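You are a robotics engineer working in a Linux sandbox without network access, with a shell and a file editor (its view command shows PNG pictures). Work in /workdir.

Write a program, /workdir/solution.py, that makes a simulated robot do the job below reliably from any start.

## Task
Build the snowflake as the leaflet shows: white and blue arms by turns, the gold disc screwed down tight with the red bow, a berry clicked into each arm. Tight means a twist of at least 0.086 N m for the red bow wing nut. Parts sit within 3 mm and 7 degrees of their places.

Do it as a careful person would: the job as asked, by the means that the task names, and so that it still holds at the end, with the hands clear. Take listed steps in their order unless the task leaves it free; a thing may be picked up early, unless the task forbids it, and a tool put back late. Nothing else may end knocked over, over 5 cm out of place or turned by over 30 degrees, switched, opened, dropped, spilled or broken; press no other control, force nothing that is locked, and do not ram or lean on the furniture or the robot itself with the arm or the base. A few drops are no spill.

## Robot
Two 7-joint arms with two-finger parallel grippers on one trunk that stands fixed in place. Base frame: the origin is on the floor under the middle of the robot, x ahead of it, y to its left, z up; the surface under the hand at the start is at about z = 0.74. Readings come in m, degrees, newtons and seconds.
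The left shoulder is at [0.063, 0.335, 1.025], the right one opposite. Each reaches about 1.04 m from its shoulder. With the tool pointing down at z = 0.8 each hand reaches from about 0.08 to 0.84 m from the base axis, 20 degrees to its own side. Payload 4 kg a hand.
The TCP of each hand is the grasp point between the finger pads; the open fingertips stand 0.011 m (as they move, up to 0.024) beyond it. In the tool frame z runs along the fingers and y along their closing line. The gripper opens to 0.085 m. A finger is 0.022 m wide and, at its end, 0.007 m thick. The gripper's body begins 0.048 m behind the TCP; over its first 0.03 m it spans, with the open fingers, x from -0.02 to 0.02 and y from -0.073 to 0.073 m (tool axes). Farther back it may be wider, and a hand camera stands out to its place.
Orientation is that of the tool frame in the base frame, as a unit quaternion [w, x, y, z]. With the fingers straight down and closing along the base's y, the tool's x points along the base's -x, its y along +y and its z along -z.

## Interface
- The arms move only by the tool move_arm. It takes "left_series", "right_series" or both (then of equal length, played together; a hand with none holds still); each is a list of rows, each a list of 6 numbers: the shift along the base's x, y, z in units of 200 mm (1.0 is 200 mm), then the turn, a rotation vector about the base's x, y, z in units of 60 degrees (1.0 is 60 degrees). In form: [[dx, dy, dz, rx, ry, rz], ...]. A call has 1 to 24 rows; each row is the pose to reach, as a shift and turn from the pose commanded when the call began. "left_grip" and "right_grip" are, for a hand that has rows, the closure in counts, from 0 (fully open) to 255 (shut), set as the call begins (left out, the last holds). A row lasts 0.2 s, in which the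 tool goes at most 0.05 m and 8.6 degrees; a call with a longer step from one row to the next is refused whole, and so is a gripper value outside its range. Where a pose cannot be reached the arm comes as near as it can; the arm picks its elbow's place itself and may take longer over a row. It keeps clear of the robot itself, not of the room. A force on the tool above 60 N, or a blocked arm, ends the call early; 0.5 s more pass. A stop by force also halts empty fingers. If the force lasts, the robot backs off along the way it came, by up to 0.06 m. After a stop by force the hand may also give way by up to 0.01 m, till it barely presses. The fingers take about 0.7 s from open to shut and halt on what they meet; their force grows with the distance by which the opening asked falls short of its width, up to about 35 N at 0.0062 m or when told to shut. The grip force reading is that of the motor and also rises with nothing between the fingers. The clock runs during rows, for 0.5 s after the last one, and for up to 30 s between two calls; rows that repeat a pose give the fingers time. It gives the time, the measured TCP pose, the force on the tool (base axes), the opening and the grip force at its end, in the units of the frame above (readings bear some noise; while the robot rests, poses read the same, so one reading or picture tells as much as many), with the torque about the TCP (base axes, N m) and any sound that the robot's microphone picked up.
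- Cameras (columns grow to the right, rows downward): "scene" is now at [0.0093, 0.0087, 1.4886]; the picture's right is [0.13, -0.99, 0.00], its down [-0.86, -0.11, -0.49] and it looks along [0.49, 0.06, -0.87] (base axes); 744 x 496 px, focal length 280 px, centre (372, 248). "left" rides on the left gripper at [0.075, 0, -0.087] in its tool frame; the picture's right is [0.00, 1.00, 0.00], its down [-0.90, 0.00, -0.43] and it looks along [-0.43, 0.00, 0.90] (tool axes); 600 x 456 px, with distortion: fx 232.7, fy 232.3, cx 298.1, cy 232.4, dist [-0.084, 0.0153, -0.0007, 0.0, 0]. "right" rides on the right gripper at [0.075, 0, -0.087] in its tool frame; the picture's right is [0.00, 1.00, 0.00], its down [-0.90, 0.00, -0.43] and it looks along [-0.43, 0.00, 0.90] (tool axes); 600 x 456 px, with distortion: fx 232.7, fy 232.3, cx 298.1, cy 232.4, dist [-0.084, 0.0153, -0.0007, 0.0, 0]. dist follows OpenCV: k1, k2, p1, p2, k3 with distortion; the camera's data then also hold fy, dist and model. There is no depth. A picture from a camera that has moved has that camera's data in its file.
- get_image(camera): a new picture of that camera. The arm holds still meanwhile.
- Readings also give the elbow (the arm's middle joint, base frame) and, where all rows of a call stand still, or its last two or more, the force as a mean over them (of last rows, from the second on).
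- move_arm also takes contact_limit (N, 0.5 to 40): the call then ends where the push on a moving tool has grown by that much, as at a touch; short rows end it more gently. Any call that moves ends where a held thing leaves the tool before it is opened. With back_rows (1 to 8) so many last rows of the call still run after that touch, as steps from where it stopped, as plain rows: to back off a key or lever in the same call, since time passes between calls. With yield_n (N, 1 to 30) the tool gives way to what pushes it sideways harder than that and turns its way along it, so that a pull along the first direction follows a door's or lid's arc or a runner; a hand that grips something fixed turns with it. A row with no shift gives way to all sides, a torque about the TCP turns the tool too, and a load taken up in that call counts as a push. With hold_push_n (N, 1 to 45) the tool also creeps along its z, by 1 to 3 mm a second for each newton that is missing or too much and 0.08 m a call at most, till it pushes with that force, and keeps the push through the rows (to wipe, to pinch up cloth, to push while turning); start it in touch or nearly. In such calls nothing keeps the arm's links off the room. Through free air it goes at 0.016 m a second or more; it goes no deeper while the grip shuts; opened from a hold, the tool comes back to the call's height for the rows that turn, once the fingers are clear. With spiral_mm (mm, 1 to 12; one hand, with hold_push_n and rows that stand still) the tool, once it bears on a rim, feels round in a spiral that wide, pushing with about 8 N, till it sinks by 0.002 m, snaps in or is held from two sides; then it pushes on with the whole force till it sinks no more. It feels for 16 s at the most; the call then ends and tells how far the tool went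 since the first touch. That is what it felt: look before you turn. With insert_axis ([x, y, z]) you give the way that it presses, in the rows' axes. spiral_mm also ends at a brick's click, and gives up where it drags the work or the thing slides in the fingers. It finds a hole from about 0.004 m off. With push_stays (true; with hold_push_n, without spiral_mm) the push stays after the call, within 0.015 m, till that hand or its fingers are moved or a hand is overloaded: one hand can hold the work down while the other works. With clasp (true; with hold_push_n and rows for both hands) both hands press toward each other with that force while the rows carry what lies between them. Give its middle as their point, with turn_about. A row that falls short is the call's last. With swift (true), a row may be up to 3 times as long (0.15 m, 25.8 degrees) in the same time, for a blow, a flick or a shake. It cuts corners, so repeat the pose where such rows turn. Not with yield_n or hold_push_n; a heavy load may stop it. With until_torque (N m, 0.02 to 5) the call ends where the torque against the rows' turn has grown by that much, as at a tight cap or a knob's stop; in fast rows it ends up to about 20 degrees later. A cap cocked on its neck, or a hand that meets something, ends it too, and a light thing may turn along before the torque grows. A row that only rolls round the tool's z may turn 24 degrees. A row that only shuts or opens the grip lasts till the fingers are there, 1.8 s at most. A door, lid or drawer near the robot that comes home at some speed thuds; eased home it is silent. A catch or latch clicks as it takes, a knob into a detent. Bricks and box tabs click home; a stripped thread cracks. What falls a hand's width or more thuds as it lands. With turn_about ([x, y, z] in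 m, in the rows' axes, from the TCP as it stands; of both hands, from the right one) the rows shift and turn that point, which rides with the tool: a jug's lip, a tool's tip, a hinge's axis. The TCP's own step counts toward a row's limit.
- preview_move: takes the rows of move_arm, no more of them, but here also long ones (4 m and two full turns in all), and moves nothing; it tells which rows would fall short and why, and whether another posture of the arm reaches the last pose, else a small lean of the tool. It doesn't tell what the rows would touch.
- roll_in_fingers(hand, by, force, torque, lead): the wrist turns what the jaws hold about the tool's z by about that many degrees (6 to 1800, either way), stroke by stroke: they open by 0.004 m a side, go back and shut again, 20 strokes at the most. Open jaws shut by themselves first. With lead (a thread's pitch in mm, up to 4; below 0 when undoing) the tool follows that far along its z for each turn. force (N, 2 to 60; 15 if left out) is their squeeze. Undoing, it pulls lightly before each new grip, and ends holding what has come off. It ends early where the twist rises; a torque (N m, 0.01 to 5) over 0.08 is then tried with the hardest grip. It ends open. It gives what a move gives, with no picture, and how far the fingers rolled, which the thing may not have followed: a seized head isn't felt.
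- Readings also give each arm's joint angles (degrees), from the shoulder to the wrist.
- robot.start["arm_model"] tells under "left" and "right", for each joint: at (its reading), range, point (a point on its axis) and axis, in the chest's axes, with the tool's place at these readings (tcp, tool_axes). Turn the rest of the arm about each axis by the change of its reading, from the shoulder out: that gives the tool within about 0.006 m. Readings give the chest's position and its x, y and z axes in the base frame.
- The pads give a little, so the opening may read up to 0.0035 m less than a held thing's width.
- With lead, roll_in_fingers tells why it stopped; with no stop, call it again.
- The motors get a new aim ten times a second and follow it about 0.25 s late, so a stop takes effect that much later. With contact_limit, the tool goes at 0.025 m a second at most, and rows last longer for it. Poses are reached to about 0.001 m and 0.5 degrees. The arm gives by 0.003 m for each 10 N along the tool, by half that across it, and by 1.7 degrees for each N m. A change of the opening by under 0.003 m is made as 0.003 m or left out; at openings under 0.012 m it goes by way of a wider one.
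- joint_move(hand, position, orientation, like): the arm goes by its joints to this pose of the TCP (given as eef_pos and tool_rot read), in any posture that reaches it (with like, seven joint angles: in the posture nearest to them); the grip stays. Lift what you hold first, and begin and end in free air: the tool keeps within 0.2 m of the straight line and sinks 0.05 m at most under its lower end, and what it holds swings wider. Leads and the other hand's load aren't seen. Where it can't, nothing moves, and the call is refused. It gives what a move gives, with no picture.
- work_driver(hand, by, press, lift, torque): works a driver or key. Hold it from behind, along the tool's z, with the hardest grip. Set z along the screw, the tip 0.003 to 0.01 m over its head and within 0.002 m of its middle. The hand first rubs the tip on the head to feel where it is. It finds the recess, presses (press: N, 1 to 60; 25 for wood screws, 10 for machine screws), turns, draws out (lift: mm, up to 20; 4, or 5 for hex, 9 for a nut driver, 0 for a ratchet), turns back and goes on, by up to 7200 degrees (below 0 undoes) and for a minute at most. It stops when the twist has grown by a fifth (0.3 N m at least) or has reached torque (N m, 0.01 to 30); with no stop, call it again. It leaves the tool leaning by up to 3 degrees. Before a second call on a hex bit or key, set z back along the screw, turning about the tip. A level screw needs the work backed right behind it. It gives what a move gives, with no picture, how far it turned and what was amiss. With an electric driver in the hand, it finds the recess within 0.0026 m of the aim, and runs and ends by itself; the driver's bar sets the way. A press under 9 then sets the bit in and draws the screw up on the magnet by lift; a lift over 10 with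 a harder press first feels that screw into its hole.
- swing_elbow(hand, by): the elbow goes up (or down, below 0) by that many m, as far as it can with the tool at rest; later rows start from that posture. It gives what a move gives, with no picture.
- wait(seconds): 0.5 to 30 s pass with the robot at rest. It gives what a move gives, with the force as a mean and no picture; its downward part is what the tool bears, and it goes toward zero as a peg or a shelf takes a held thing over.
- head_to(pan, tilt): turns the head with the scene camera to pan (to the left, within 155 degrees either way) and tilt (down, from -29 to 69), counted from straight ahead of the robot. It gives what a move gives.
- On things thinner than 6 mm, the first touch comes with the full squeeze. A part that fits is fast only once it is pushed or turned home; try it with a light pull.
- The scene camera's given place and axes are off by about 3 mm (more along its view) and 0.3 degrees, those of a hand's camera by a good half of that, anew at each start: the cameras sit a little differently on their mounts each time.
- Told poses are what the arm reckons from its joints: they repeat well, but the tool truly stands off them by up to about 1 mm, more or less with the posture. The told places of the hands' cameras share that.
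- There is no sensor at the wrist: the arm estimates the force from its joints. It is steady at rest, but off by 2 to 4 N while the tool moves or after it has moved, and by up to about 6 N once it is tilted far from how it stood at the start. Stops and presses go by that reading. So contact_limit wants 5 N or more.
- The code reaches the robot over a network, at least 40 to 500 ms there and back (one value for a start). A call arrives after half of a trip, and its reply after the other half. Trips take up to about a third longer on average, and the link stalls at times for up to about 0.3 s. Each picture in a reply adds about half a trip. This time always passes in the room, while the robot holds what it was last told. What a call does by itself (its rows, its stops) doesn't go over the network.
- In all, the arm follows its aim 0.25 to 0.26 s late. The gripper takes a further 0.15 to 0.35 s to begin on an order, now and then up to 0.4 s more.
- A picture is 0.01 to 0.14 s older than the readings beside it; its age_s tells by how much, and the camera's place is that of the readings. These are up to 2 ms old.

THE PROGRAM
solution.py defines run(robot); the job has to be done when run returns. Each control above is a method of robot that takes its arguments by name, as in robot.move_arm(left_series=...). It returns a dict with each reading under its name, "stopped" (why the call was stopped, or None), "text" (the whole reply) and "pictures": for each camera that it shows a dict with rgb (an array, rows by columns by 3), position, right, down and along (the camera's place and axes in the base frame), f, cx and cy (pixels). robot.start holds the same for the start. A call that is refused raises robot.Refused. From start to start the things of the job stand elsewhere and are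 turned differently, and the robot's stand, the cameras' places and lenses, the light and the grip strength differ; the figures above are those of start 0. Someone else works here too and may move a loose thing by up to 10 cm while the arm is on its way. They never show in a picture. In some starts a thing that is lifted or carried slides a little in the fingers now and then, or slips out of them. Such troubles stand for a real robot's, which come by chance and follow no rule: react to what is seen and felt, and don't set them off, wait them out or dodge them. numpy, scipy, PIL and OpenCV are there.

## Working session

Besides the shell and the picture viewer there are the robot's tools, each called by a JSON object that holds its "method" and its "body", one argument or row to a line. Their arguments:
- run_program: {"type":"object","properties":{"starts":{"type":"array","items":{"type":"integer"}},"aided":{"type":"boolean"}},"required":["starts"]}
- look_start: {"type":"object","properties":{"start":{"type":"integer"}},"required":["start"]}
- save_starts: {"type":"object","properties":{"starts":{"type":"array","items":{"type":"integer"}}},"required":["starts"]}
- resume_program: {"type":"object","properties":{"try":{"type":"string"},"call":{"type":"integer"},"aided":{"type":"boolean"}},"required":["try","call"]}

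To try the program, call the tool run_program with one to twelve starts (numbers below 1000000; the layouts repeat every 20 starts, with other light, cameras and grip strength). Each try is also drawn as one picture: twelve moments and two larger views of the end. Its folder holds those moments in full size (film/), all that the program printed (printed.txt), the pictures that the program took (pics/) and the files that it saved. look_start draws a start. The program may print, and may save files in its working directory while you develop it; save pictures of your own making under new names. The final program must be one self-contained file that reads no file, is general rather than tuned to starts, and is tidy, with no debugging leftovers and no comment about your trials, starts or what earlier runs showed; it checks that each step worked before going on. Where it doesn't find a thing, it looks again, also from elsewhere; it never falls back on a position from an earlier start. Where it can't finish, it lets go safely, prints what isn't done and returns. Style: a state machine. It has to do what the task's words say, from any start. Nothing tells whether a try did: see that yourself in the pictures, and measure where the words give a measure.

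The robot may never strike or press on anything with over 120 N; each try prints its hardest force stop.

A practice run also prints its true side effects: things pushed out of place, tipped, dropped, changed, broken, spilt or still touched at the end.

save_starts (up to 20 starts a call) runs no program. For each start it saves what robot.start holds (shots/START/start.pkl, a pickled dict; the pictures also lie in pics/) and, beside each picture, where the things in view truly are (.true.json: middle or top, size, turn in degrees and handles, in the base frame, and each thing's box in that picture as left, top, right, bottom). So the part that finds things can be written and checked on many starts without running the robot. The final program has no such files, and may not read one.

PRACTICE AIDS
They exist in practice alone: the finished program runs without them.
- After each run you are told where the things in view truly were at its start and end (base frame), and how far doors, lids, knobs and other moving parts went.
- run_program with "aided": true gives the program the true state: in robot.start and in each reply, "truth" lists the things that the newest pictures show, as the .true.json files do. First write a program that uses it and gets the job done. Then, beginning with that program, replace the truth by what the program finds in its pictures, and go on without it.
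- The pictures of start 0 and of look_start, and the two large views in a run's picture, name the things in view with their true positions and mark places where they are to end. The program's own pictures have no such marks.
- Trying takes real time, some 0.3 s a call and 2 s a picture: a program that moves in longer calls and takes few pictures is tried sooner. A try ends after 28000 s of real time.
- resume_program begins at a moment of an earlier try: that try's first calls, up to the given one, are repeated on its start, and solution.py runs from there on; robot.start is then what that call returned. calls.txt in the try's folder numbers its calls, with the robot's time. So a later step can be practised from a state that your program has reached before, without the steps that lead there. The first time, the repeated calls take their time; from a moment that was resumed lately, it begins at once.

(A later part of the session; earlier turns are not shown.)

```bash
cd /workdir && cat src/d_find.py src/e_hand.py
```

```text
# ---------------------------------------------------------------- finding things

NEAR = 0.24         # a picture from nearer than this shows a part well enough to grip it


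def contrast(view, edges, poses, pixels=1.2):
    """For each pose, how clearly the picture falls across these edges, from -1 to 1."""
    poses = np.asarray(poses)
    width = pixels * np.linalg.norm(poses[0, :3, 3] - view.eye) / view.focal[0]
    inner, outer = (sample(view.channel(edges.mix), view.project(
        (edges.points + side * width * edges.outward) @ poses[:, :3, :3].transpose(0, 2, 1)
        + poses[:, None, :3, 3])) for side in (-1, 1))
    return np.mean((inner - outer) / (abs(inner - outer) + 15), axis=1)


class TopView:
    """What a picture shows of one level, as if seen from straight above."""
    CELL = 2.8 * MM

    def __init__(self, view, level, limits, hidden):
        self.view = view
        x, y = np.meshgrid(np.arange(*limits[:2], self.CELL), np.arange(*limits[2:], self.CELL), indexing="ij")
        points = np.stack([x, y, np.full_like(x, level)], -1)
        pixels = view.project(points)
        shown = view.shows(pixels, hidden) & (unit(points - view.eye)[..., 2] < -0.5)
        left, top, width, height = cv2.boundingRect(shown.astype(np.uint8))
        part = np.s_[top:top + max(height, 8), left:left + max(width, 8)]
        self.points, self.pixels, self.shown = points[part], pixels[part].astype(np.float32), shown[part]

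    def spot(self, edges, yaws, least, spacing, most):
        """Where an outline shows best: up to most poses, at least spacing apart, the clearest first."""
        image = cv2.remap(self.view.channel(edges.mix), self.pixels, None, cv2.INTER_LINEAR)
        slope = np.stack(np.gradient(cv2.GaussianBlur(image, (0, 0), 0.8)))
        slope *= self.shown / (np.hypot(*slope) + 4)
        half = int(np.linalg.norm(edges.points[:, :2], axis=1).max() / self.CELL) + 2
        scores = []
        for yaw in yaws:
            cells = np.round(apply(turn("z", yaw), edges.points)[:, :2] / self.CELL).astype(int) + half
            stencil = np.zeros((2 * half + 1, 2 * half + 1, 2), np.float32)
            np.add.at(stencil, tuple(cells.T), -apply(turn("z", yaw), edges.outward)[:, :2] / len(cells))
            scores.append(sum(cv2.filter2D(slope[k], -1, stencil[..., k], borderType=cv2.BORDER_CONSTANT)
                              for k in (0, 1)))
        score, yaw = np.max(scores, 0), np.array(yaws)[np.argmax(scores, 0)]
        found = []
        while score.max() > least and len(found) < most:
            cell = np.unravel_index(score.argmax(), score.shape)
            found.append(flat(*self.points[cell], yaw[cell]))
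            cv2.circle(score, (int(cell[1]), int(cell[0])), int(spacing / self.CELL), 0, -1)
        return found


def find_board(view):
    """The poses of the board and the hub in a wide picture; None if they are not there."""
    level = TABLE_Z + BOARD_THICK
    top = TopView(view, level + HUB_TOP, (0.15, 0.9, -0.5, 0.5), None)
    for guess in top.spot(HUB.fixed_edges[0], range(-28, 32, 4), 0.25, 0.05, 4):
        hub = fit([view], HUB, guess, (8, 8, 0.1, 0.1, 0.1, 5), reaches=(2.5, 1.5))
        starts = [flat(*hub.pose[:2, 3], level, heading(hub.pose[:3, 0]) + yaw) for yaw in (-5, -2.5, 0, 2.5, 5)]
        board = best_fit([view], BOARD, starts, (5, 5, 0.1, 0.1, 0.1, 3))
        if board.good(0.45, 0.4):
            return board.pose, placed(board.pose, hub.pose[:3, 3])
    return None


def find_leaflet(view, board):
    """The leaflet's pose behind the board; None if it is not there."""
    poses = [board @ flat(x, y, -BOARD_THICK, yaw) for x in np.arange(0.22, 0.45, 0.012)
             for y in np.arange(-0.3, 0.3, 0.012) for yaw in range(-30, 31, 3)]
    scores = contrast(view, LEAFLET.fixed_edges[0], poses, 2.5)
    slack = (15, 15, 8, 0.3, 0.3, 4)
    rough = best_fit([view], LEAFLET, [poses[i] for i in np.argsort(-scores)[:10]], slack).pose
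    near = [rough @ shift(x * MM, y * MM) for x in range(-9, 10, 3) for y in range(-9, 10, 3)]
    leaflet = best_fit([view], LEAFLET, near, slack, reaches=(2, 1.5))
    upright = flat(*leaflet.pose[:2, 3], TABLE_Z, heading(leaflet.pose[:3, 0]))
    return upright if leaflet.good(0.55, 0.5) else None


def colour_at(view, points):
    pixels = view.project(points)
    return np.array([np.median(sample(view.rgb[..., k], pixels)) for k in range(3)])


def lying(position, azimuth, dip=0.0):
    """The pose of a berry whose stem points to that azimuth and dips by that angle."""
    return flat(*position, azimuth + 180) @ turn("y", 90 - dip)


def tilt_of(pose):
    return angle_between(pose[:3, 2], UP)


@dataclass(eq=False)
class Thing:
    kind: str
    pose: np.ndarray
    distance: float = 0.0       # from the camera that measured it
    troubles: int = 0

    @property
    def position(self):
        return self.pose[:3, 3]

    @property
    def pieces(self):
        return [apply(self.pose, piece) for piece in SHAPES[self.kind].pieces]

    def same_as(self, other):
        return self.kind == other.kind and apart(self.position, other.position) < (11 if self.kind == "berry" else 22) * MM


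class Finder:
    """Finds the loose parts in one picture."""

    def __init__(self, view, bench, hidden):
        self.view, self.bench, self.hidden = view, bench, hidden
        x, y = bench.board[:2, 3]
        self.top = TopView(view, bench.board[2, 3] + 12 * MM, (x - 0.24, x + 0.42, y - 0.68, y + 0.68), hidden)

    def all(self):
        things = []
        for kind, pose in self.arms() + self.discs() + self.red_things():
            thing = Thing(kind, pose, np.linalg.norm(pose[:3, 3] - self.view.eye))
            if not any(thing.same_as(other) for other in things):
                things.append(thing)
        return things

    def resting(self, shape, guesses, height, radius, yaw_slack=8.0):
        """Fits a shape whose origin is height over what it lies on, trying the levels round about."""
        pixel = self.view.project(guesses[0][:3, 3])
        levels = self.bench.levels(guesses[0][:3, 3], radius)
        slack = (5, 5, 4, 10, 10, yaw_slack) if len(levels) > 1 else (5, 5, 0.4, 0.7, 0.7, yaw_slack)
        starts = [placed(guess, self.view.on_level(pixel, level + height)) for level in levels for guess in guesses]
        return best_fit([self.view], shape, starts, slack, hidden=[self.hidden], reaches=(6, 4, 3, 2, 1.5))

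    def arms(self):
        found = []
        for kind, shape in ARMS.items():
            for guess in self.top.spot(shape.fixed_edges[0], range(0, 360, 8), 0.33, 30 * MM, 8):
                red, _, blue = colour_at(self.view, apply(guess, np.outer([-30, -20, -10, 0, 20, 30], [MM, 0, 0])))
                if (blue - red > 0.2 * (blue + red)) == (kind == "blue"):
                    arm = self.resting(shape, [guess], ARM_THICK, 50 * MM)
                    if arm.good(0.55, 0.6):
                        found.append((arm.match, kind, arm.pose))
        return [(kind, pose) for match, kind, pose in found
                if not any(better > match and apart(pose[:3, 3], other[:3, 3]) < 22 * MM for better, _, other in found)]

    def discs(self):
        guesses = self.top.spot(circle_edges(DISC_RADIUS, 0, GOLD, 60), [0], 0.4, 50 * MM, 2)
        fits = [self.resting(DISC, [guess], 0.0, 45 * MM, 0.01) for guess in guesses]
        return [("disc", disc.pose) for disc in fits if disc.good(0.5, 0.5)][:1]

    def red_things(self):
        red, glare = self.view.channel(RED), self.view.channel(PINK)
        mask = (red > 22) & ((red > 0.4 * self.view.channel(WHITE)) | (glare > 12)) & (self.hidden == 0)
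        count, labels = cv2.connectedComponents(mask.astype(np.uint8))
        found = []
        for label in range(1, count):
            pixels = np.argwhere(labels == label)[:, ::-1]
            middle = self.view.on_level(pixels.mean(0), self.top.points[0, 0, 2])
            sight = middle - self.view.eye
            radius = BALL_RADIUS * self.view.focal[0] / (sight @ self.view.axes[:, 2])
            balls = len(pixels) / (np.pi * radius ** 2) * (unit(sight) @ self.view.axes[:, 2])
            if not 0.35 < balls < 7 or np.linalg.norm(self.top.points[self.top.shown] - middle, axis=1).min() > 0.005:
                continue
            if balls > 1.6:
                bow = self.bow(pixels, middle)
                if bow.good(0.55, 0.6):
                    found.append(("bow", bow.pose))
                    pixels = pixels[self.view.shows(pixels, self.view.cover(Thing("bow", bow.pose).pieces))]
            found += [("berry", berry.pose) for berry in map(self.berry, self.ball_centres(pixels, radius))
                      if berry.matches[0] > 0.5 and berry.seen > 0.5]
        return found

    def ball_centres(self, pixels, radius):
        """The middles of the round patches of that radius that make up a blob."""
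        mask = np.zeros(self.hidden.shape, np.uint8)
        mask[pixels[:, 1], pixels[:, 0]] = 1
        depth = cv2.GaussianBlur(cv2.distanceTransform(mask, cv2.DIST_L2, 5), (0, 0), radius / 5)
        centres = []
        while depth.max() > 0.45 * radius:
            centres.append(cv2.minMaxLoc(depth)[3])
            cv2.circle(depth, centres[-1], int(1.6 * radius), 0, -1)
        return centres

    def bow(self, pixels, middle):
        """The bow on its foot, on a side or on its head."""
        spread = np.cov(np.array([self.view.on_level(p, middle[2])[:2] for p in pixels[::len(pixels) // 60 + 1]]).T)
        yaw = heading(np.linalg.eigh(spread)[1][:, 1])
        fits = []
        for roll, handicap in ((0, 0.0), (90, 0.03), (-90, 0.03), (180, 0.06)):
            pose = flat(*middle, yaw) @ turn("x", roll) @ shift(z=-BOW_HEIGHT / 2)
            bow = self.resting(BOW, [pose], pose[2, 3] - middle[2] + BOW_HEIGHT / 2, 25 * MM)
            fits.append((bow.match - handicap, bow))
        return max(fits, key=lambda option: option[0])[1]

    def berry(self, pixel):
        """A berry that stands in the rack or lies on one of the levels round about."""
        view, fits = self.view, []
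        options = dict(reaches=(3, 2, 1.5), hidden=[self.hidden])
        standing = view.on_level(pixel, self.bench.board[2, 3] + RACK_TOP + BERRY_SEAT)
        if self.bench.over_rack(standing):
            berry = fit([view], BERRY, shift(*standing), (3, 3, 0.3, 0.01, 0.01, 0.01), **options)
            fits.append((berry.matches[0] + 0.7, berry))
        for level in self.bench.levels(standing, 20 * MM):
            ball = view.on_level(pixel, level + BALL_RADIUS)
            if level not in self.bench.levels(ball, 3 * MM):
                continue
            for dip, handicap in ((0, 0.0), (RESTING_DIP, 0.0), (-35, 0.25)):
                poses = [lying(ball, azimuth, dip) for azimuth in range(0, 360, 8)]
                scores = contrast(view, BERRY.flanks, poses)
                berry = fit([view], BERRY, poses[scores.argmax()], (3, 3, 0.4, 2, 2, 10), **options)
                fits.append((sum(berry.matches) + 0.2 * scores.max() - handicap, berry))
        return max(fits, key=lambda option: option[0], default=(0, Fit(np.eye(4), 0, 0, [0, 0])))[1]


# ---------------------------------------------------------------- the robot

class Setback(Exception):
    """A step did not work out; the job looks again and retries."""


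class Linkage:
    """An arm's kinematics, to choose postures that keep clear of limits and singularities."""
    UPPER_ARM, FOREARM, WRIST = 0.4207, 0.3143, 0.3095

    def __init__(self, model, chest):
        self.rest = np.radians(model["at"])
        self.limits = np.radians(model["range"])
        self.axes = unit(model["axis"])
        self.points = np.array(model["point"]) + chest
        self.tcp = np.array(model["tcp"]) + chest
        self.tool_axes = Rotation.from_matrix(np.array(model["tool_axes"]).T).as_matrix()
        self.shoulder = self.points[1]
        self.stretched, axes, _ = self.forward(np.zeros(7))
        self.signs = np.sign(axes.sum(1))

    def forward(self, q):
        """The tool's pose, and each joint's axis and a point on it."""
        rotation, offset = np.eye(3), np.zeros(3)
        axes, points = np.empty((7, 3)), np.empty((7, 3))
        for i, joint in enumerate(Rotation.from_rotvec(self.axes * (q - self.rest)[:, None]).as_matrix()):
            axes[i], points[i] = rotation @ self.axes[i], rotation @ self.points[i] + offset
            rotation = rotation @ joint
            offset = points[i] - rotation @ self.points[i]
        tool = shift(*(rotation @ self.tcp + offset))
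        tool[:3, :3] = rotation @ self.tool_axes
        return tool, axes, points

    def solve(self, pose, q):
        """The joints near q that reach a pose, limits aside; None if there are none."""
        for _ in range(14):
            tool, axes, points = self.forward(q)
            error = np.r_[(pose - tool)[:3, 3], 0.3 * np.radians(turn_between(tool, pose))]
            if np.linalg.norm(error) < 1 * MM:
                return q
            jacobian = np.vstack([np.cross(axes, tool[:3, 3] - points).T, 0.3 * axes.T])
            jacobian[:, 2] *= 0.3
            step = jacobian.T @ np.linalg.solve(jacobian @ jacobian.T + 2e-5 * np.eye(6), error)
            step[2] *= 0.3
            q = q + step * min(1.0, 0.7 / abs(step).max())
        return None

    def posture(self, pose):
        """The joints that reach a pose with the elbow up; None if it is out of reach."""
        wrist = pose[:3, 3] - self.WRIST * pose[:3, 2]
        reach = wrist - self.shoulder
        cosine = (reach @ reach - self.UPPER_ARM ** 2 - self.FOREARM ** 2) / (2 * self.UPPER_ARM * self.FOREARM)
        if abs(cosine) > 1 or wrist[0] < 0.2:
            return None
        bend, swing = np.arccos(cosine), np.arctan2(reach[1], reach[0])
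        lift = (np.arctan2(np.hypot(*reach[:2]), reach[2])
                - np.arctan2(self.FOREARM * np.sin(bend), self.UPPER_ARM + self.FOREARM * cosine))
        forearm = turn("z", np.degrees(swing)) @ turn("y", np.degrees(lift + bend))
        m = forearm[:3, :3].T @ pose[:3, :3] @ self.stretched[:3, :3].T
        wrist_joints = np.arctan2(m[1, 2], m[0, 2]), np.arccos(np.clip(m[2, 2], -1, 1)), np.arctan2(m[2, 1], -m[2, 0])
        return np.r_[swing, lift, 0.0, bend, wrist_joints] * self.signs

    def strain(self, q):
        """How awkward a posture is: about 0 for an easy one, infinite for one that is not to be used."""
        if q is None:
            return np.inf
        rooms = np.degrees(np.minimum(q - self.limits[:, 0], self.limits[:, 1] - q))
        rooms[3] *= 3
        elbow, wrist, swivel = np.degrees(q[3]), abs(np.degrees(q[5])), np.sin(q[1]) * np.sin(q[2])
        if rooms.min() < 6 or elbow < 20 or abs(swivel) > 0.75:
            return np.inf
        return (max(0, 35 - rooms.min()) / 12 + max(0, 45 - elbow) / 12 + max(0, 30 - wrist) / 8
                + 4 * swivel ** 2 + max(0, abs(q[4]) - 1.6) ** 2)


def blend(a, b, share, extra_yaw=0.0):
    """A pose on the way from a to b: it swings about the vertical, by extra_yaw more, and tilts."""
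    x, y, z, w = Rotation.from_matrix(b[:3, :3] @ a[:3, :3].T).as_quat(canonical=True)
    yaw = np.degrees(2 * np.arctan2(z, w))
    tilt = turn_between(a, turn("z", -yaw) @ b)
    pose = turn("z", (yaw + extra_yaw) * share) @ spin(tilt * share) @ a
    return placed(pose, a[:3, 3] + (b - a)[:3, 3] * share)


def line(a, b, step=0.04, extra_yaw=0.0):
    """The poses of the rows that lead from a to b."""
    swing = 8 * np.linalg.norm(turn_between(a, blend(a, b, 1 / 8, extra_yaw)))
    count = max(1, int(np.ceil(np.linalg.norm((b - a)[:3, 3]) / step)), int(np.ceil(swing / 7.8)))
    return [blend(a, b, (i + 1) / count, extra_yaw) for i in range(count)]


class Hand:
    """One arm with its gripper and camera. aim is the pose that it was last told to hold."""

    def __init__(self, robot, name, readings):
        self.robot, self.name, self.readings = robot, name, readings
        self.side = 1 if name == "left" else -1
        self.linkage = Linkage(readings["arm_model"][name], np.array(readings["chest position"]))
        self.aim = self.pose
        self.mount = inverse(self.pose) @ View(readings["pictures"][name]).pose
        self.mount_error = np.zeros(3)
        self.load = None
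        self.heard = ""

    def reading(self, key):
        return np.array(self.readings[f"{self.name}_{key}"], float)

    @property
    def pose(self):
        pose = shift(*self.reading("eef_pos"))
        pose[:3, :3] = Rotation.from_quat(np.roll(self.reading("tool_rot"), -1)).as_matrix()
        return pose

    @property
    def gap(self):
        return float(self.reading("finger_gap"))

    @property
    def joints(self):
        return np.radians(self.reading("joint angles"))

    @property
    def parking(self):
        return placed(pointing_down(180), [0.36, 0.45 * self.side, 1.0])

    def strain(self, pose):
        """How awkward a pose is for this arm; it stays away from where the other one is parked."""
        if min(pose[1, 3] * self.side, apply(pose, [0, 0, -Linkage.WRIST])[1] * self.side) < -0.27:
            return np.inf
        return self.linkage.strain(self.linkage.posture(pose))

    def cramped(self):
        """Whether the arm has drifted into a worse posture than its pose calls for."""
        return self.linkage.strain(self.joints) > self.strain(self.pose) + 1.0

    def easy_yaw(self, position):
        """The yaw of a hand pointing down at which its last joint is in the middle of its range."""
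        return 180 + heading(np.asarray(position)[:2] - self.linkage.shoulder[:2])

    def call(self, control, **arguments):
        reply = getattr(self.robot, control)(**arguments)
        self.readings.update(reply)
        self.heard += " ".join(row for row in reply["text"].split("\n") if row.startswith("heard"))
        return reply

    def look(self):
        picture = dict(self.robot.get_image(camera=self.name)["pictures"][self.name])
        picture["position"] = picture["position"] - self.pose[:3, :3] @ self.mount_error
        return View(picture, shift(*-self.mount_error) @ self.mount, self.gap)

    def follow(self, poses, gap=None, **options):
        """Runs through the poses, one to a row. Returns why it was stopped, or None."""
        if gap is not None:
            options[f"{self.name}_grip"] = int(np.clip(round(256 - gap / 0.0851 * 255), 0, 255))
        while poses:
            count = 1
            while count < min(24, len(poses)) and np.linalg.norm(turn_between(self.aim, poses[count])) < 165:
                count += 1
            batch, poses = poses[:count], poses[count:]
            options[f"{self.name}_series"] = [
                [*(pose - self.aim)[:3, 3] / 0.2, *turn_between(self.aim, pose) / 60] for pose in batch]
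            stopped = self.call("move_arm", **options)["stopped"]
            options.pop(f"{self.name}_grip", None)
            self.aim = self.pose if stopped or "hold_push_n" in options else batch[-1]
            if stopped:
                return stopped
        return None

    def move(self, pose, step=0.04, **options):
        """Moves in a straight line through free air."""
        stopped = self.follow(line(self.aim, pose, step), **options)
        if stopped:
            raise Setback(f"the {self.name} hand was stopped: {stopped}")

    def rise(self, height, **options):
        self.move(shift(z=height) @ self.aim, 0.015, **options)

    def sink(self, depth, force, step=4 * MM):
        """Goes down till it has gone that deep or meets that force. Returns how far it has gone."""
        start = self.pose[2, 3]
        self.follow(line(self.aim, shift(z=-depth) @ self.aim, step), contact_limit=force)
        return start - self.pose[2, 3]

    def roll(self, angle, centre, lead=0.0):
        """Turns about the vertical through centre, following a right-hand thread with that lead."""
        upright = np.linalg.norm(self.aim[:2, 2]) < 0.005 and apart(centre, self.aim[:3, 3]) < 0.3 * MM
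        count = int(np.ceil(abs(angle) / (20 if upright else 8))) or 1
        stopped = self.follow([flat(*centre + UP * lead * a / 360, a) @ shift(*-centre) @ self.aim
                               for a in np.arange(1, count + 1) * angle / count])
        if stopped:
            raise Setback(f"the {self.name} hand was stopped: {stopped}")

    def grip(self, gap):
        self.follow([self.aim], gap)
        return self.gap

    def settle(self, pose, within=0.6 * MM):
        """Moves to a pose nearby and takes out what the joints' friction leaves of the way."""
        for _ in range(3):
            miss = (pose - self.pose)[:3, 3]
            swing = turn_between(self.pose, pose)
            if np.linalg.norm(miss) < within and np.linalg.norm(swing) < 0.8:
                return
            self.move(placed(spin(swing) @ self.aim, self.aim[:3, 3] + miss), 0.015)
            self.aim = self.pose if np.linalg.norm((self.aim - self.pose)[:3, 3]) > 1 * MM else self.aim

    def path_strain(self, poses):
        """How awkward the arm gets if it follows these poses from its present posture."""
        q, worst, strain = self.joints, 0.0, np.inf
        for pose in poses:
            q, previous = self.linkage.solve(pose, q), q
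            if q is None or abs(q - previous).max() > 0.9 or abs(q[6]) > self.linkage.limits[6, 1]:
                return np.inf
            strain = self.linkage.strain(q)
            worst = max(worst, min(strain, 12.0))
        return strain + 0.3 * worst

    def repose(self, pose):
        """Goes to a pose in free air by the joints, into the posture with the elbow up."""
        x, y, z, w = Rotation.from_matrix(pose[:3, :3]).as_quat()
        try:
            reply = self.call("joint_move", hand=self.name, position=pose[:3, 3].tolist(), orientation=[w, x, y, z],
                              like=np.degrees(self.linkage.posture(pose)).tolist())
        except self.robot.Refused:
            return
        self.aim = self.pose if reply["stopped"] else pose
```

```bash
cd /workdir && cat src/f_bench.py src/g_plan.py src/h_pilot.py
```

```text
# ---------------------------------------------------------------- what is on the table

COUNTS = {"white": 3, "blue": 3, "disc": 1, "bow": 1, "berry": 6}      # in the leaflet's order
NAMES = {"white": "white arm", "blue": "blue arm", "disc": "gold disc", "bow": "red bow", "berry": "berry"}


class Relief:
    """The heights of everything on the table, seen from above."""
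    CELL = 1.5 * MM
    CORNER = np.array([0.0, -0.9])

    def __init__(self, ground=TABLE_Z):
        self.heights = np.full((800, 1200), ground, np.float32)

    def add(self, pieces, margin=0.0):
        for piece in pieces:
            widened = (piece[:, None, :2] + ring(margin, 0, 8)[:, :2]).reshape(-1, 2)
            hull = cv2.convexHull(np.round((widened - self.CORNER)[:, ::-1] / self.CELL).astype(np.int32))
            left, top, width, height = cv2.boundingRect(hull)
            part = self.heights[max(top, 0):max(top + height, 0), max(left, 0):max(left + width, 0)]
            if part.size:
                layer = cv2.fillConvexPoly(np.zeros_like(part), hull - [max(left, 0), max(top, 0)], piece[:, 2].max())
                np.maximum(part, layer, out=part)
        return self

    def at(self, points):
        cells = np.round((points[..., :2] - self.CORNER) / self.CELL).astype(int)
        return self.heights[cells[..., 0].clip(0, 799), cells[..., 1].clip(0, 1199)]

    def room(self, points):
        """How high the lowest of these points stays over what lies under it."""
        return float((points[..., 2] - self.at(points)).min())


class Bench:
    """The board, the hub and the leaflet, the parts that are built in and those that lie loose."""
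    LAYERS = {"hub": 0, "white": 1, "blue": 1, "disc": 2, "bow": 3, "berry": 3}

    def __init__(self, board, hub, leaflet):
        self.board, self.hub = board, hub
        self.leaflet = None if leaflet is None else inverse(board) @ leaflet
        self.built = {}
        self.loose = []

    def over_rack(self, point):
        x, y, _ = apply(inverse(self.board), point)
        return abs(x - np.mean(RACK_BOX[:2])) < 5 * MM and RACK_BOX[2] < y < RACK_BOX[3]

    def levels(self, point, radius):
        """The heights of the faces within a radius of a point on which a thing may lie."""
        def outside(limits):
            x, y, _ = apply(inverse(self.board), point)
            return max(limits[0] - x, x - limits[1], limits[2] - y, y - limits[3])

        top = self.board[2, 3]
        flake = ARM_SEAT + 48 * MM if self.built else 48 * MM
        faces = [(top - BOARD_THICK, outside(BOARD_BOX) > -radius),
                 (top, outside(BOARD_BOX) < radius and outside(RACK_BOX) > -radius),
                 (top + RACK_TOP, outside(RACK_BOX) < radius),
                 (top + ARM_THICK, apart(point, self.hub[:3, 3]) < flake + radius)]
        return [height for height, near in faces if near]

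    def leaflet_pieces(self):
        """The leaflet; if it was not found, all the room behind the board counts as taken."""
        if self.leaflet is None:
            return [apply(self.board, box(0.21, 0.5, -0.4, 0.4, -BOARD_THICK, LEAFLET_SIZE[2]))]
        return [apply(self.board @ self.leaflet, piece) for piece in LEAFLET.pieces]

    def relief(self, margin, without=None):
        """The heights with every thing widened by a margin, and the leaflet by more."""
        relief = Relief().add(self.leaflet_pieces(), margin + 15 * MM)
        relief.add([apply(self.board, piece) for piece in BOARD.pieces], margin)
        relief.add([apply(self.hub, piece) for piece in HUB.pieces], margin)
        for thing in self.loose + list(self.built.values()):
            if thing is not without:
                relief.add(thing.pieces, margin)
        return relief

    def observe(self, view, held=None):
        """Brings the loose things up to date with a picture. Returns those that it shows."""
        leaflet = surface([np.vstack(self.leaflet_pieces())], 15 * MM)
        leaflet = leaflet[unit(leaflet - view.eye) @ view.axes[:, 2] > 0.4]
        hidden = view.fingers | view.cover([leaflet] + (held.pieces if held else []), 3)
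        found = [new for new in Finder(view, self, hidden).all()
                 if not any(new.same_as(old) for old in self.built.values())]
        for old in list(self.loose):
            twin = next((new for new in found if new.same_as(old)), None)
            if twin is None and self.plain_to_see(old, view, hidden):
                self.loose.remove(old)
            elif twin is not None:
                if twin.distance < 1.25 * old.distance or twin.distance < NEAR:
                    old.pose, old.distance = twin.pose, twin.distance
                found[found.index(twin)] = old
        self.loose = found + [old for old in self.loose if old not in found]
        for kind in COUNTS:
            for stale in self.of_kind(kind)[self.wanted(kind) - bool(held and held.kind == kind):]:
                self.loose.remove(stale)
        return found

    def plain_to_see(self, thing, view, hidden):
        sight = unit(thing.position - view.eye)
        near_enough = np.linalg.norm(thing.position - view.eye) < max(NEAR, 1.1 * thing.distance)
        return near_enough and sight[2] < -0.7 and view.shows(view.project(np.vstack(thing.pieces)), hidden, 12).all()

    def of_kind(self, kind):
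        return [thing for thing in self.loose if thing.kind == kind]

    def wanted(self, kind):
        """How many parts of a kind have still to be built in."""
        return COUNTS[kind] - sum(thing.kind == kind for thing in self.built.values())

    def missing(self):
        """The kinds of which a part is neither built in nor known to lie somewhere."""
        return [kind for kind in COUNTS if len(self.of_kind(kind)) < self.wanted(kind)]

    def measure(self, view, kind, pose, slack, held=None):
        """Fits a part of the snowflake, leaving out what lies over it."""
        above = [thing for thing in self.built.values() if self.LAYERS[thing.kind] > self.LAYERS[kind]]
        hidden = view.fingers | view.cover([piece for thing in above + [held] if thing for piece in thing.pieces])
        shape = SHAPES.get(kind) or (HUB.rim() if len(self.built) > 3 else HUB)
        return fit([view], shape, pose, slack, hidden=[hidden])

    def update_hub(self, view, held=None):
        """The hub has some play on the board."""
        hub = self.measure(view, "hub", self.hub, (1.5, 1.5, 0.1, 0.1, 0.1, 2), held)
        if hub.good(0.6, 0.2):
            self.hub = flat(*hub.pose[:2, 3], self.hub[2, 3], heading(hub.pose[:3, 0]))


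# ---------------------------------------------------------------- choosing hand, grasp and place

@dataclass
class Grasp:
    tool: np.ndarray
    opening: float
    squeezes: tuple         # the openings to ask for, one after the other
    widths: tuple           # the least and the most that the opening reads with the thing held
    cost: float = 0.0
    builds: bool = False    # the thing can be built in with this grasp
    true: bool = True       # the thing keeps its attitude as the fingers close


def holding(point, orientation, in_tool):
    """The pose of that orientation which has a point at the place in_tool, given in mm."""
    return placed(orientation, point - orientation[:3, :3] @ in_tool * MM)


def arm_grasps(pose):
    """Lightly across the ends of the long branches; else across the tail or the short branches."""
    for yaw, cost in ((0, 0.0), (180, 1.0)):
        for lean, high in ((0, 6), (0, 9), (0, 12), (0, 15), (-14, 8), (14, 8)):
            tool = holding(apply(pose, [0, 0, (high - 20) * MM]), pose @ pointing_down(yaw, lean), [0, 0, 20])
            for opening in (57, 53):
                extra = abs(lean) / 10 + (high - 6) / 4 + (57 - opening) / 4
                yield Grasp(tool, opening * MM, (48 * MM, 45 * MM), (38 * MM, 49 * MM), cost + extra, True)
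    for yaw, (x, width), high in product((0, 180), ((-24, 16), (31, 37)), (10, 16)):
        tool = pose @ shift(x * MM, 0, high * MM) @ pointing_down(yaw)
        yield Grasp(tool, (width + 9) * MM, ((width - 4) * MM,), ((width - 9) * MM, (width + 2) * MM), 3 + high / 10)


def disc_grasps(pose):
    for yaw in range(0, 360, 20):
        for lean in (0, -12, 12):
            tool = holding(apply(pose, [0, 0, (9 + abs(lean) / 10) * MM]), pose @ pointing_down(yaw, lean), [0, 0, 20])
            yield Grasp(tool, 42 * MM, (26 * MM,), (27 * MM, 33 * MM), abs(lean) / 8, True)


def bow_grasps(pose):
    """By the wings' ends, from above or from a side to turn it over; else across the knot."""
    middle = apply(pose, [0, 0, BOW_HEIGHT / 2])
    by_wings = dict(opening=53 * MM, squeezes=(39 * MM,), widths=(40.3 * MM, 44.5 * MM))
    level = turn("z", heading(pose[:3, 0]))
    level = turn_onto(level[:3, 0], pose[:3, 0]) @ level
    if tilt_of(pose) < 40:
        for yaw in (90, -90):
            for depth in (19.3, 21.3):
                tool = holding(middle, pose @ pointing_down(yaw), [0, 0, depth])
                yield Grasp(tool, cost=(depth - 19.3) / 2, builds=True, **by_wings)
    for yaw, lean in product((90, -90), (-25, 0, 25, 40, 50)):
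        yield Grasp(holding(middle, level @ pointing_down(yaw, lean), [-0.11 * lean, 0, 19.3]), cost=1.0, **by_wings)
    for yaw, lean, offset in product((0, 180), (0, -15, 15), (0, -6, 6)):
        tool = holding(middle, (pose if tilt_of(pose) < 40 else level) @ pointing_down(yaw, lean), [offset, 0, 20.5])
        yield Grasp(tool, 23 * MM, (10 * MM,), (11.3 * MM, 17 * MM), 2 + abs(lean) / 10 + abs(offset) / 8)


def berry_grasps(pose):
    """By the ball: along the stem if it stands or lies dipped; else from above, to lay it down anew."""
    ball = pose[:3, 3]
    by_ball = dict(opening=24 * MM, squeezes=(12 * MM,), widths=(13.8 * MM, 18 * MM))
    if tilt_of(pose) < 30:
        for yaw in range(0, 360, 20):
            for lean in (0, -18, 18):
                tool = holding(ball, pointing_down(yaw, lean), [-0.3 * lean, 0, 19.5 + abs(lean) / 25])
                yield Grasp(tool, cost=abs(lean) / 15, builds=True, **by_ball)
        return
    azimuth = heading(-pose[:3, 2])
    if tilt_of(pose) < 90 - RESTING_DIP / 2:
        yield Grasp(holding(ball, pointing_down(azimuth + 180, 55), [-5.8, 0, 20.2]), builds=True, **by_ball)
    for yaw, way in ((azimuth + 180, 1), (azimuth, -1)):
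        for offset in (3, 0, -4, -7):
            for lean in (0, -15, 15):
                tool = holding(ball, pointing_down(yaw, lean), [way * offset, 0, 20])
                yield Grasp(tool, cost=(1 - way) / 4 + (3 - offset) / 8 + abs(lean) / 10, **by_ball)
    for yaw in range(0, 360, 15):
        orientation = pointing_down(yaw)
        across = np.vstack([apply(pose, piece) - ball for piece in BERRY.pieces]) @ orientation[:3, 1] / MM
        for offset, lean in ((0, 0), (-4, 0), (4, 0), (-7, 0), (7, 0), (3, -20), (-3, 20)):
            tool = holding(ball, orientation @ turn("y", lean), [offset, -(across.max() + across.min()) / 2, 19])
            cost = 3 + abs(offset) / 5 + abs(lean) / 20
            yield Grasp(tool, (np.ptp(across) + 8) * MM, (12 * MM,), (13.5 * MM, 29 * MM), cost, true=False)


GRASPS = {"white": arm_grasps, "blue": arm_grasps, "disc": disc_grasps, "bow": bow_grasps, "berry": berry_grasps}
SLOTS = {"white": (0, 2, 4), "blue": (1, 3, 5)}


def slot_pose(hub, slot):
    return hub @ turn("z", 60 * slot) @ shift(ARM_SEAT, 0, ARM_THICK - HUB_TOP)


def homes_of(bench, kind):
    """The free places of a kind of part in the snowflake, each with the poses that it allows."""
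    if kind in SLOTS:
        homes = {("arm", slot): [slot_pose(bench.hub, slot)] for slot in SLOTS[kind]}
    elif kind == "berry":
        arms = [bench.built["arm", slot].pose if ("arm", slot) in bench.built else slot_pose(bench.hub, slot)
                for slot in range(6)]
        homes = {("berry", slot): [flat(*apply(arm, [ARM_HOLE, 0, BERRY_SEAT]), yaw) for yaw in range(0, 360, 20)]
                 for slot, arm in enumerate(arms)}
    else:
        height = ARM_THICK - HUB_TOP + (DISC_HEIGHT if kind == "bow" else 0)
        homes = {(kind, 0): [flat(*apply(bench.hub, [0, 0, height]), yaw) for yaw in range(0, 360, 20)]}
    return {key: poses for key, poses in homes.items() if key not in bench.built}


def lies_in(thing, bench, key):
    """Whether a loose thing lies where a part, or the fingers that bring it, have to go."""
    points = np.vstack(thing.pieces)
    if key[0] == "arm":
        x, y, _ = apply(inverse(slot_pose(bench.hub, key[1])), points).T
        return bool(np.any((x > -50 * MM) & (x < 56 * MM) & (abs(y) < np.where(x < 20 * MM, 46 * MM, 27 * MM))))
    middle = apply(slot_pose(bench.hub, key[1]), [ARM_HOLE, 0, 0]) if key[0] == "berry" else bench.hub[:3, 3]
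    near = np.hypot(*(points - middle)[:, :2].T) < (25 if key[0] == "berry" else 42) * MM
    return bool(np.any(near & (points[:, 2] > bench.hub[2, 3] + 3 * MM)))


def attitudes(thing, true):
    """How a thing may be laid down, if its grasp holds it true: (pose at release, pose at rest, cost)."""
    if thing.kind in SLOTS:
        return [(shift(z=ARM_THICK),) * 2 + (0.0,)]
    if thing.kind == "disc":
        return [(np.eye(4),) * 2 + (0.0,)]
    if thing.kind == "bow":
        def rolled(angle):
            half = BOW_HEIGHT / 2
            return shift(z=half * (1 + 0.8 * abs(np.sin(np.radians(angle * 2))) / 2)) @ turn("x", angle) @ shift(z=-half)
        return [(rolled(rest + short), rolled(rest), abs(short) / 10)
                for rest in (0, 90, -90) for short in (0, 15, -15)]
    ball = [0, 0, BALL_RADIUS + 0.5 * MM]
    dip = min(90 - tilt_of(thing.pose), RESTING_DIP)
    options = [(lying(ball, 0, dip), lying(ball, 0, 0), 0.0)]
    return options + [(lying(ball, 0, RESTING_DIP + 2), lying(ball, 0, RESTING_DIP), 0.0)] * true


@dataclass
class Plan:
    cost: float
    thing: Thing = None
    hand: Hand = None
    grasp: Grasp = None
    place: np.ndarray = None        # the thing's pose at release
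    key: tuple = None               # its place in the snowflake; None if it is only laid down


NO_PLAN = Plan(np.inf)


def cheapest(plans):
    return min(plans, key=lambda plan: plan.cost, default=NO_PLAN)


class Planner:
    """Weighs the ways to move one thing, by the arms' postures and the room that the hands have."""
    CLEAR = 0.5 * MM
    DROPS = {"white": 1 * MM, "blue": 1 * MM, "disc": 1 * MM, "bow": 6 * MM, "berry": 2.5 * MM}

    def __init__(self, bench, hands, thing):
        self.bench, self.hands, self.thing = bench, hands, thing
        self.reliefs = [bench.relief(margin * MM, thing) for margin in (1.5, 3.0, 5.5)]
        self.chance = np.random.default_rng(thing.troubles)
        self.home_strains = {}

    def crowding(self, tool, grasp, drop=0.0):
        """The cost of the room that the hand lacks, and by how much it has to stay higher."""
        cloud = apply(tool, hand_cloud(grasp.opening, np.mean(grasp.widths)))
        rooms = np.array([relief.room(cloud) for relief in self.reliefs])
        higher = max(0.0, self.CLEAR - rooms[0])
        if higher > drop:
            return np.inf, 0.0
        return 1.2 * np.sum(rooms + higher < self.CLEAR / 2) + higher / (2 * MM), higher

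    def picks(self, builds):
        """The possible picks as plans without a place, the cheapest first."""
        plans = []
        for grasp in GRASPS[self.thing.kind](self.thing.pose):
            if grasp.builds or not builds:
                cost = grasp.cost + self.crowding(grasp.tool, grasp)[0] + 3 * self.thing.troubles * self.chance.random()
                for hand in self.hands if np.isfinite(cost) else ():
                    way = 3 * np.linalg.norm((grasp.tool - hand.aim)[:3, 3]) + np.linalg.norm(turn_between(grasp.tool, hand.aim)) / 300
                    plans.append(Plan(cost + way + hand.strain(grasp.tool), self.thing, hand, grasp))
        return sorted((plan for plan in plans if np.isfinite(plan.cost)), key=lambda plan: plan.cost)

    def placing(self, pick, options):
        """Completes a pick with the best of the options, each a (cost, pose, key)."""
        from_thing = inverse(self.thing.pose) @ pick.grasp.tool
        best = NO_PLAN
        for cost, pose, key in options:
            if pick.cost + cost >= best.cost:
                continue
            cost += pick.cost + pick.hand.strain(pose @ from_thing)
            if cost < best.cost:
                crowding, higher = self.crowding(pose @ from_thing, pick.grasp, self.DROPS[self.thing.kind])
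                place = pose if key else shift(z=higher) @ pose
                best = cheapest([best, Plan(cost + crowding, self.thing, pick.hand, pick.grasp, place, key)])
        return best

    def building(self, picks=None):
        """The best way to build the thing in at once."""
        others = [thing for thing in self.bench.loose if thing is not self.thing]
        options = [(0.0, pose, key) for key, poses in homes_of(self.bench, self.thing.kind).items()
                   if not any(lies_in(thing, self.bench, key) for thing in others) for pose in poses]
        best = NO_PLAN
        for pick in picks or self.picks(builds=True):
            if pick.cost < best.cost:
                best = cheapest([best, self.placing(pick, options)])
        return best

    def laying(self, picks=None):
        """The best way to lay the thing down in the clear, so that it can be built in from there."""
        best, options = NO_PLAN, {}
        for pick in picks or self.picks(builds=False):
            true = pick.grasp.true
            if true not in options:
                options[true] = self.clear_places(true)
            if options[true] and pick.cost + options[true][0][0] < best.cost:
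                best = cheapest([best, self.placing(pick, options[true])])
        return best

    def clear_places(self, true):
        """The options for laying the thing down, the cheapest first."""
        bench, kind = self.bench, self.thing.kind
        wide = bench.relief(22 * MM, self.thing)
        options = []
        for x in np.arange(-0.09, 0.125, 0.035):
            for y in np.outer([1, -1], [0.165, 0.2, 0.235, 0.27, 0.305, 0.44, 0.48]).ravel():
                spot = apply(bench.board, [x, y, 0])
                spot[2] = bench.levels(spot, 0.0)[0]
                for yaw in range(0, 360, 30):
                    for release, rest, cost in attitudes(self.thing, true):
                        there = Thing(kind, flat(*spot, yaw) @ rest)
                        outline = apply(there.pose, CLOUDS[kind])
                        if np.all(abs(wide.at(outline) - spot[2]) < MM) and np.hypot(*(outline - bench.hub[:3, 3]).T[:2]).min() > 0.135:
                            cost += 3 * apart(spot, self.thing.position) + (abs(y) > 0.4) + self.onward(there)
                            options.append((cost + self.thing.troubles * self.chance.random(), flat(*spot, yaw) @ release, None))
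        return sorted(options, key=lambda option: option[0])

    def onward(self, thing):
        """Roughly what it would cost to build a thing in from where it lies."""
        best = 12 + 20 * apart(thing.position, self.bench.hub[:3, 3])
        grasps = (grasp for grasp in GRASPS[thing.kind](thing.pose) if grasp.cost <= 1)
        for index, grasp in enumerate(takewhile(lambda grasp: grasp.builds, grasps)):
            for hand in self.hands:
                if (hand, index) not in self.home_strains:
                    from_thing = inverse(thing.pose) @ grasp.tool
                    self.home_strains[hand, index] = min(
                        hand.strain(pose @ from_thing) for poses in homes_of(self.bench, thing.kind).values() for pose in poses)
                cost = grasp.cost + self.home_strains[hand, index]
                if cost < best:
                    cost += hand.strain(grasp.tool)
                    best = min(best, cost + self.crowding(grasp.tool, grasp)[0]) if cost < best else best
        return best


def next_move(bench, hands, kind, things):
    """What to do next to get one of these things of a kind built in."""
    planners = [Planner(bench, hands, thing) for thing in things]
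    best = cheapest(planner.building() for planner in planners)
    if best.cost < 7:
        return best
    in_the_way = min(([thing for thing in bench.loose if lies_in(thing, bench, key) and [thing] != things]
                      for key in homes_of(bench, kind)), key=len)
    if in_the_way:
        planners = [Planner(bench, hands, thing) for thing in in_the_way]
    for planner in sorted(planners, key=lambda planner: cheapest(planner.picks(builds=False)).cost):
        plan = planner.laying()
        if np.isfinite(plan.cost):
            return plan if plan.cost + 2 < best.cost else best
    return best


# ---------------------------------------------------------------- moving through the air

class Pilot:
    """Takes one hand at a time from place to place, over all that is on the table."""
    MARGIN = 8 * MM
    FLOOR = TABLE_Z + 45 * MM       # higher than any loose part, known or not

    def __init__(self, hands):
        self.hands, self.bench = hands, None

    def go(self, hand, goal, gap=None):
        for other in self.hands:
            if other is not hand:
                self.park(other)
        if hand.load is None and (hand.cramped() or not self.route(hand, goal, gap)):
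            self.park(hand)
        self.fly(hand, goal, gap)

    def park(self, hand):
        if np.abs(hand.aim - hand.parking).max() > 0.01:
            self.fly(hand, hand.parking, 0.085, anyhow=True)
        if hand.cramped():
            hand.repose(hand.parking)

    def fly(self, hand, goal, gap, anyhow=False):
        rows = self.route(hand, goal, gap, anyhow)
        stopped = hand.follow(rows, gap) if rows else "it has no way to go"
        if not stopped and not anyhow and np.abs(hand.pose - goal)[:3, 3].max() > 5 * MM:
            hand.aim, stopped = hand.pose, "it fell short"
        if stopped:
            raise Setback(f"the {hand.name} hand was stopped: {stopped}")

    def route(self, hand, goal, gap, anyhow=False):
        """The rows that lead up, across at the lowest safe height, and down; none if the arm can't."""
        cloud = hand_cloud(hand.gap, hand.gap if gap is None else gap)
        if hand.load:
            cloud = np.vstack([cloud, apply(hand.load.pose, CLOUDS[hand.load.thing.kind])])
        relief = self.bench.relief(self.MARGIN) if self.bench else Relief(hand.parking[2, 3] - 40 * MM)
        np.maximum(relief.heights, self.FLOOR, out=relief.heights)
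        best, lowest = [], 100.0 if anyhow else 50.0
        for retreat, extra_yaw in product((0.0, 0.08), (0, -360, 360)):
            def across(start, end, step):
                near, far = shift(-retreat) @ start, shift(-retreat) @ end
                return line(start, near, step) + line(near, far, step, extra_yaw) + line(far, end, step)

            level = self.MARGIN + max(pose[2, 3] - relief.room(apply(pose, cloud))
                                      for pose in across(hand.aim, goal, 0.02))
            start, end = (shift(z=max(0.0, level - pose[2, 3])) @ pose for pose in (hand.aim, goal))
            rows = line(hand.aim, start, 0.03) + across(start, end, 0.04) + line(end, goal, 0.025)
            cost = 0.02 * len(rows) + 10 * (level - self.FLOOR) + 5 * retreat
            if cost < lowest:
                cost += min(hand.path_strain(rows), 60.0)
                best, lowest = (rows, cost) if cost < lowest else (best, lowest)
        return best
```

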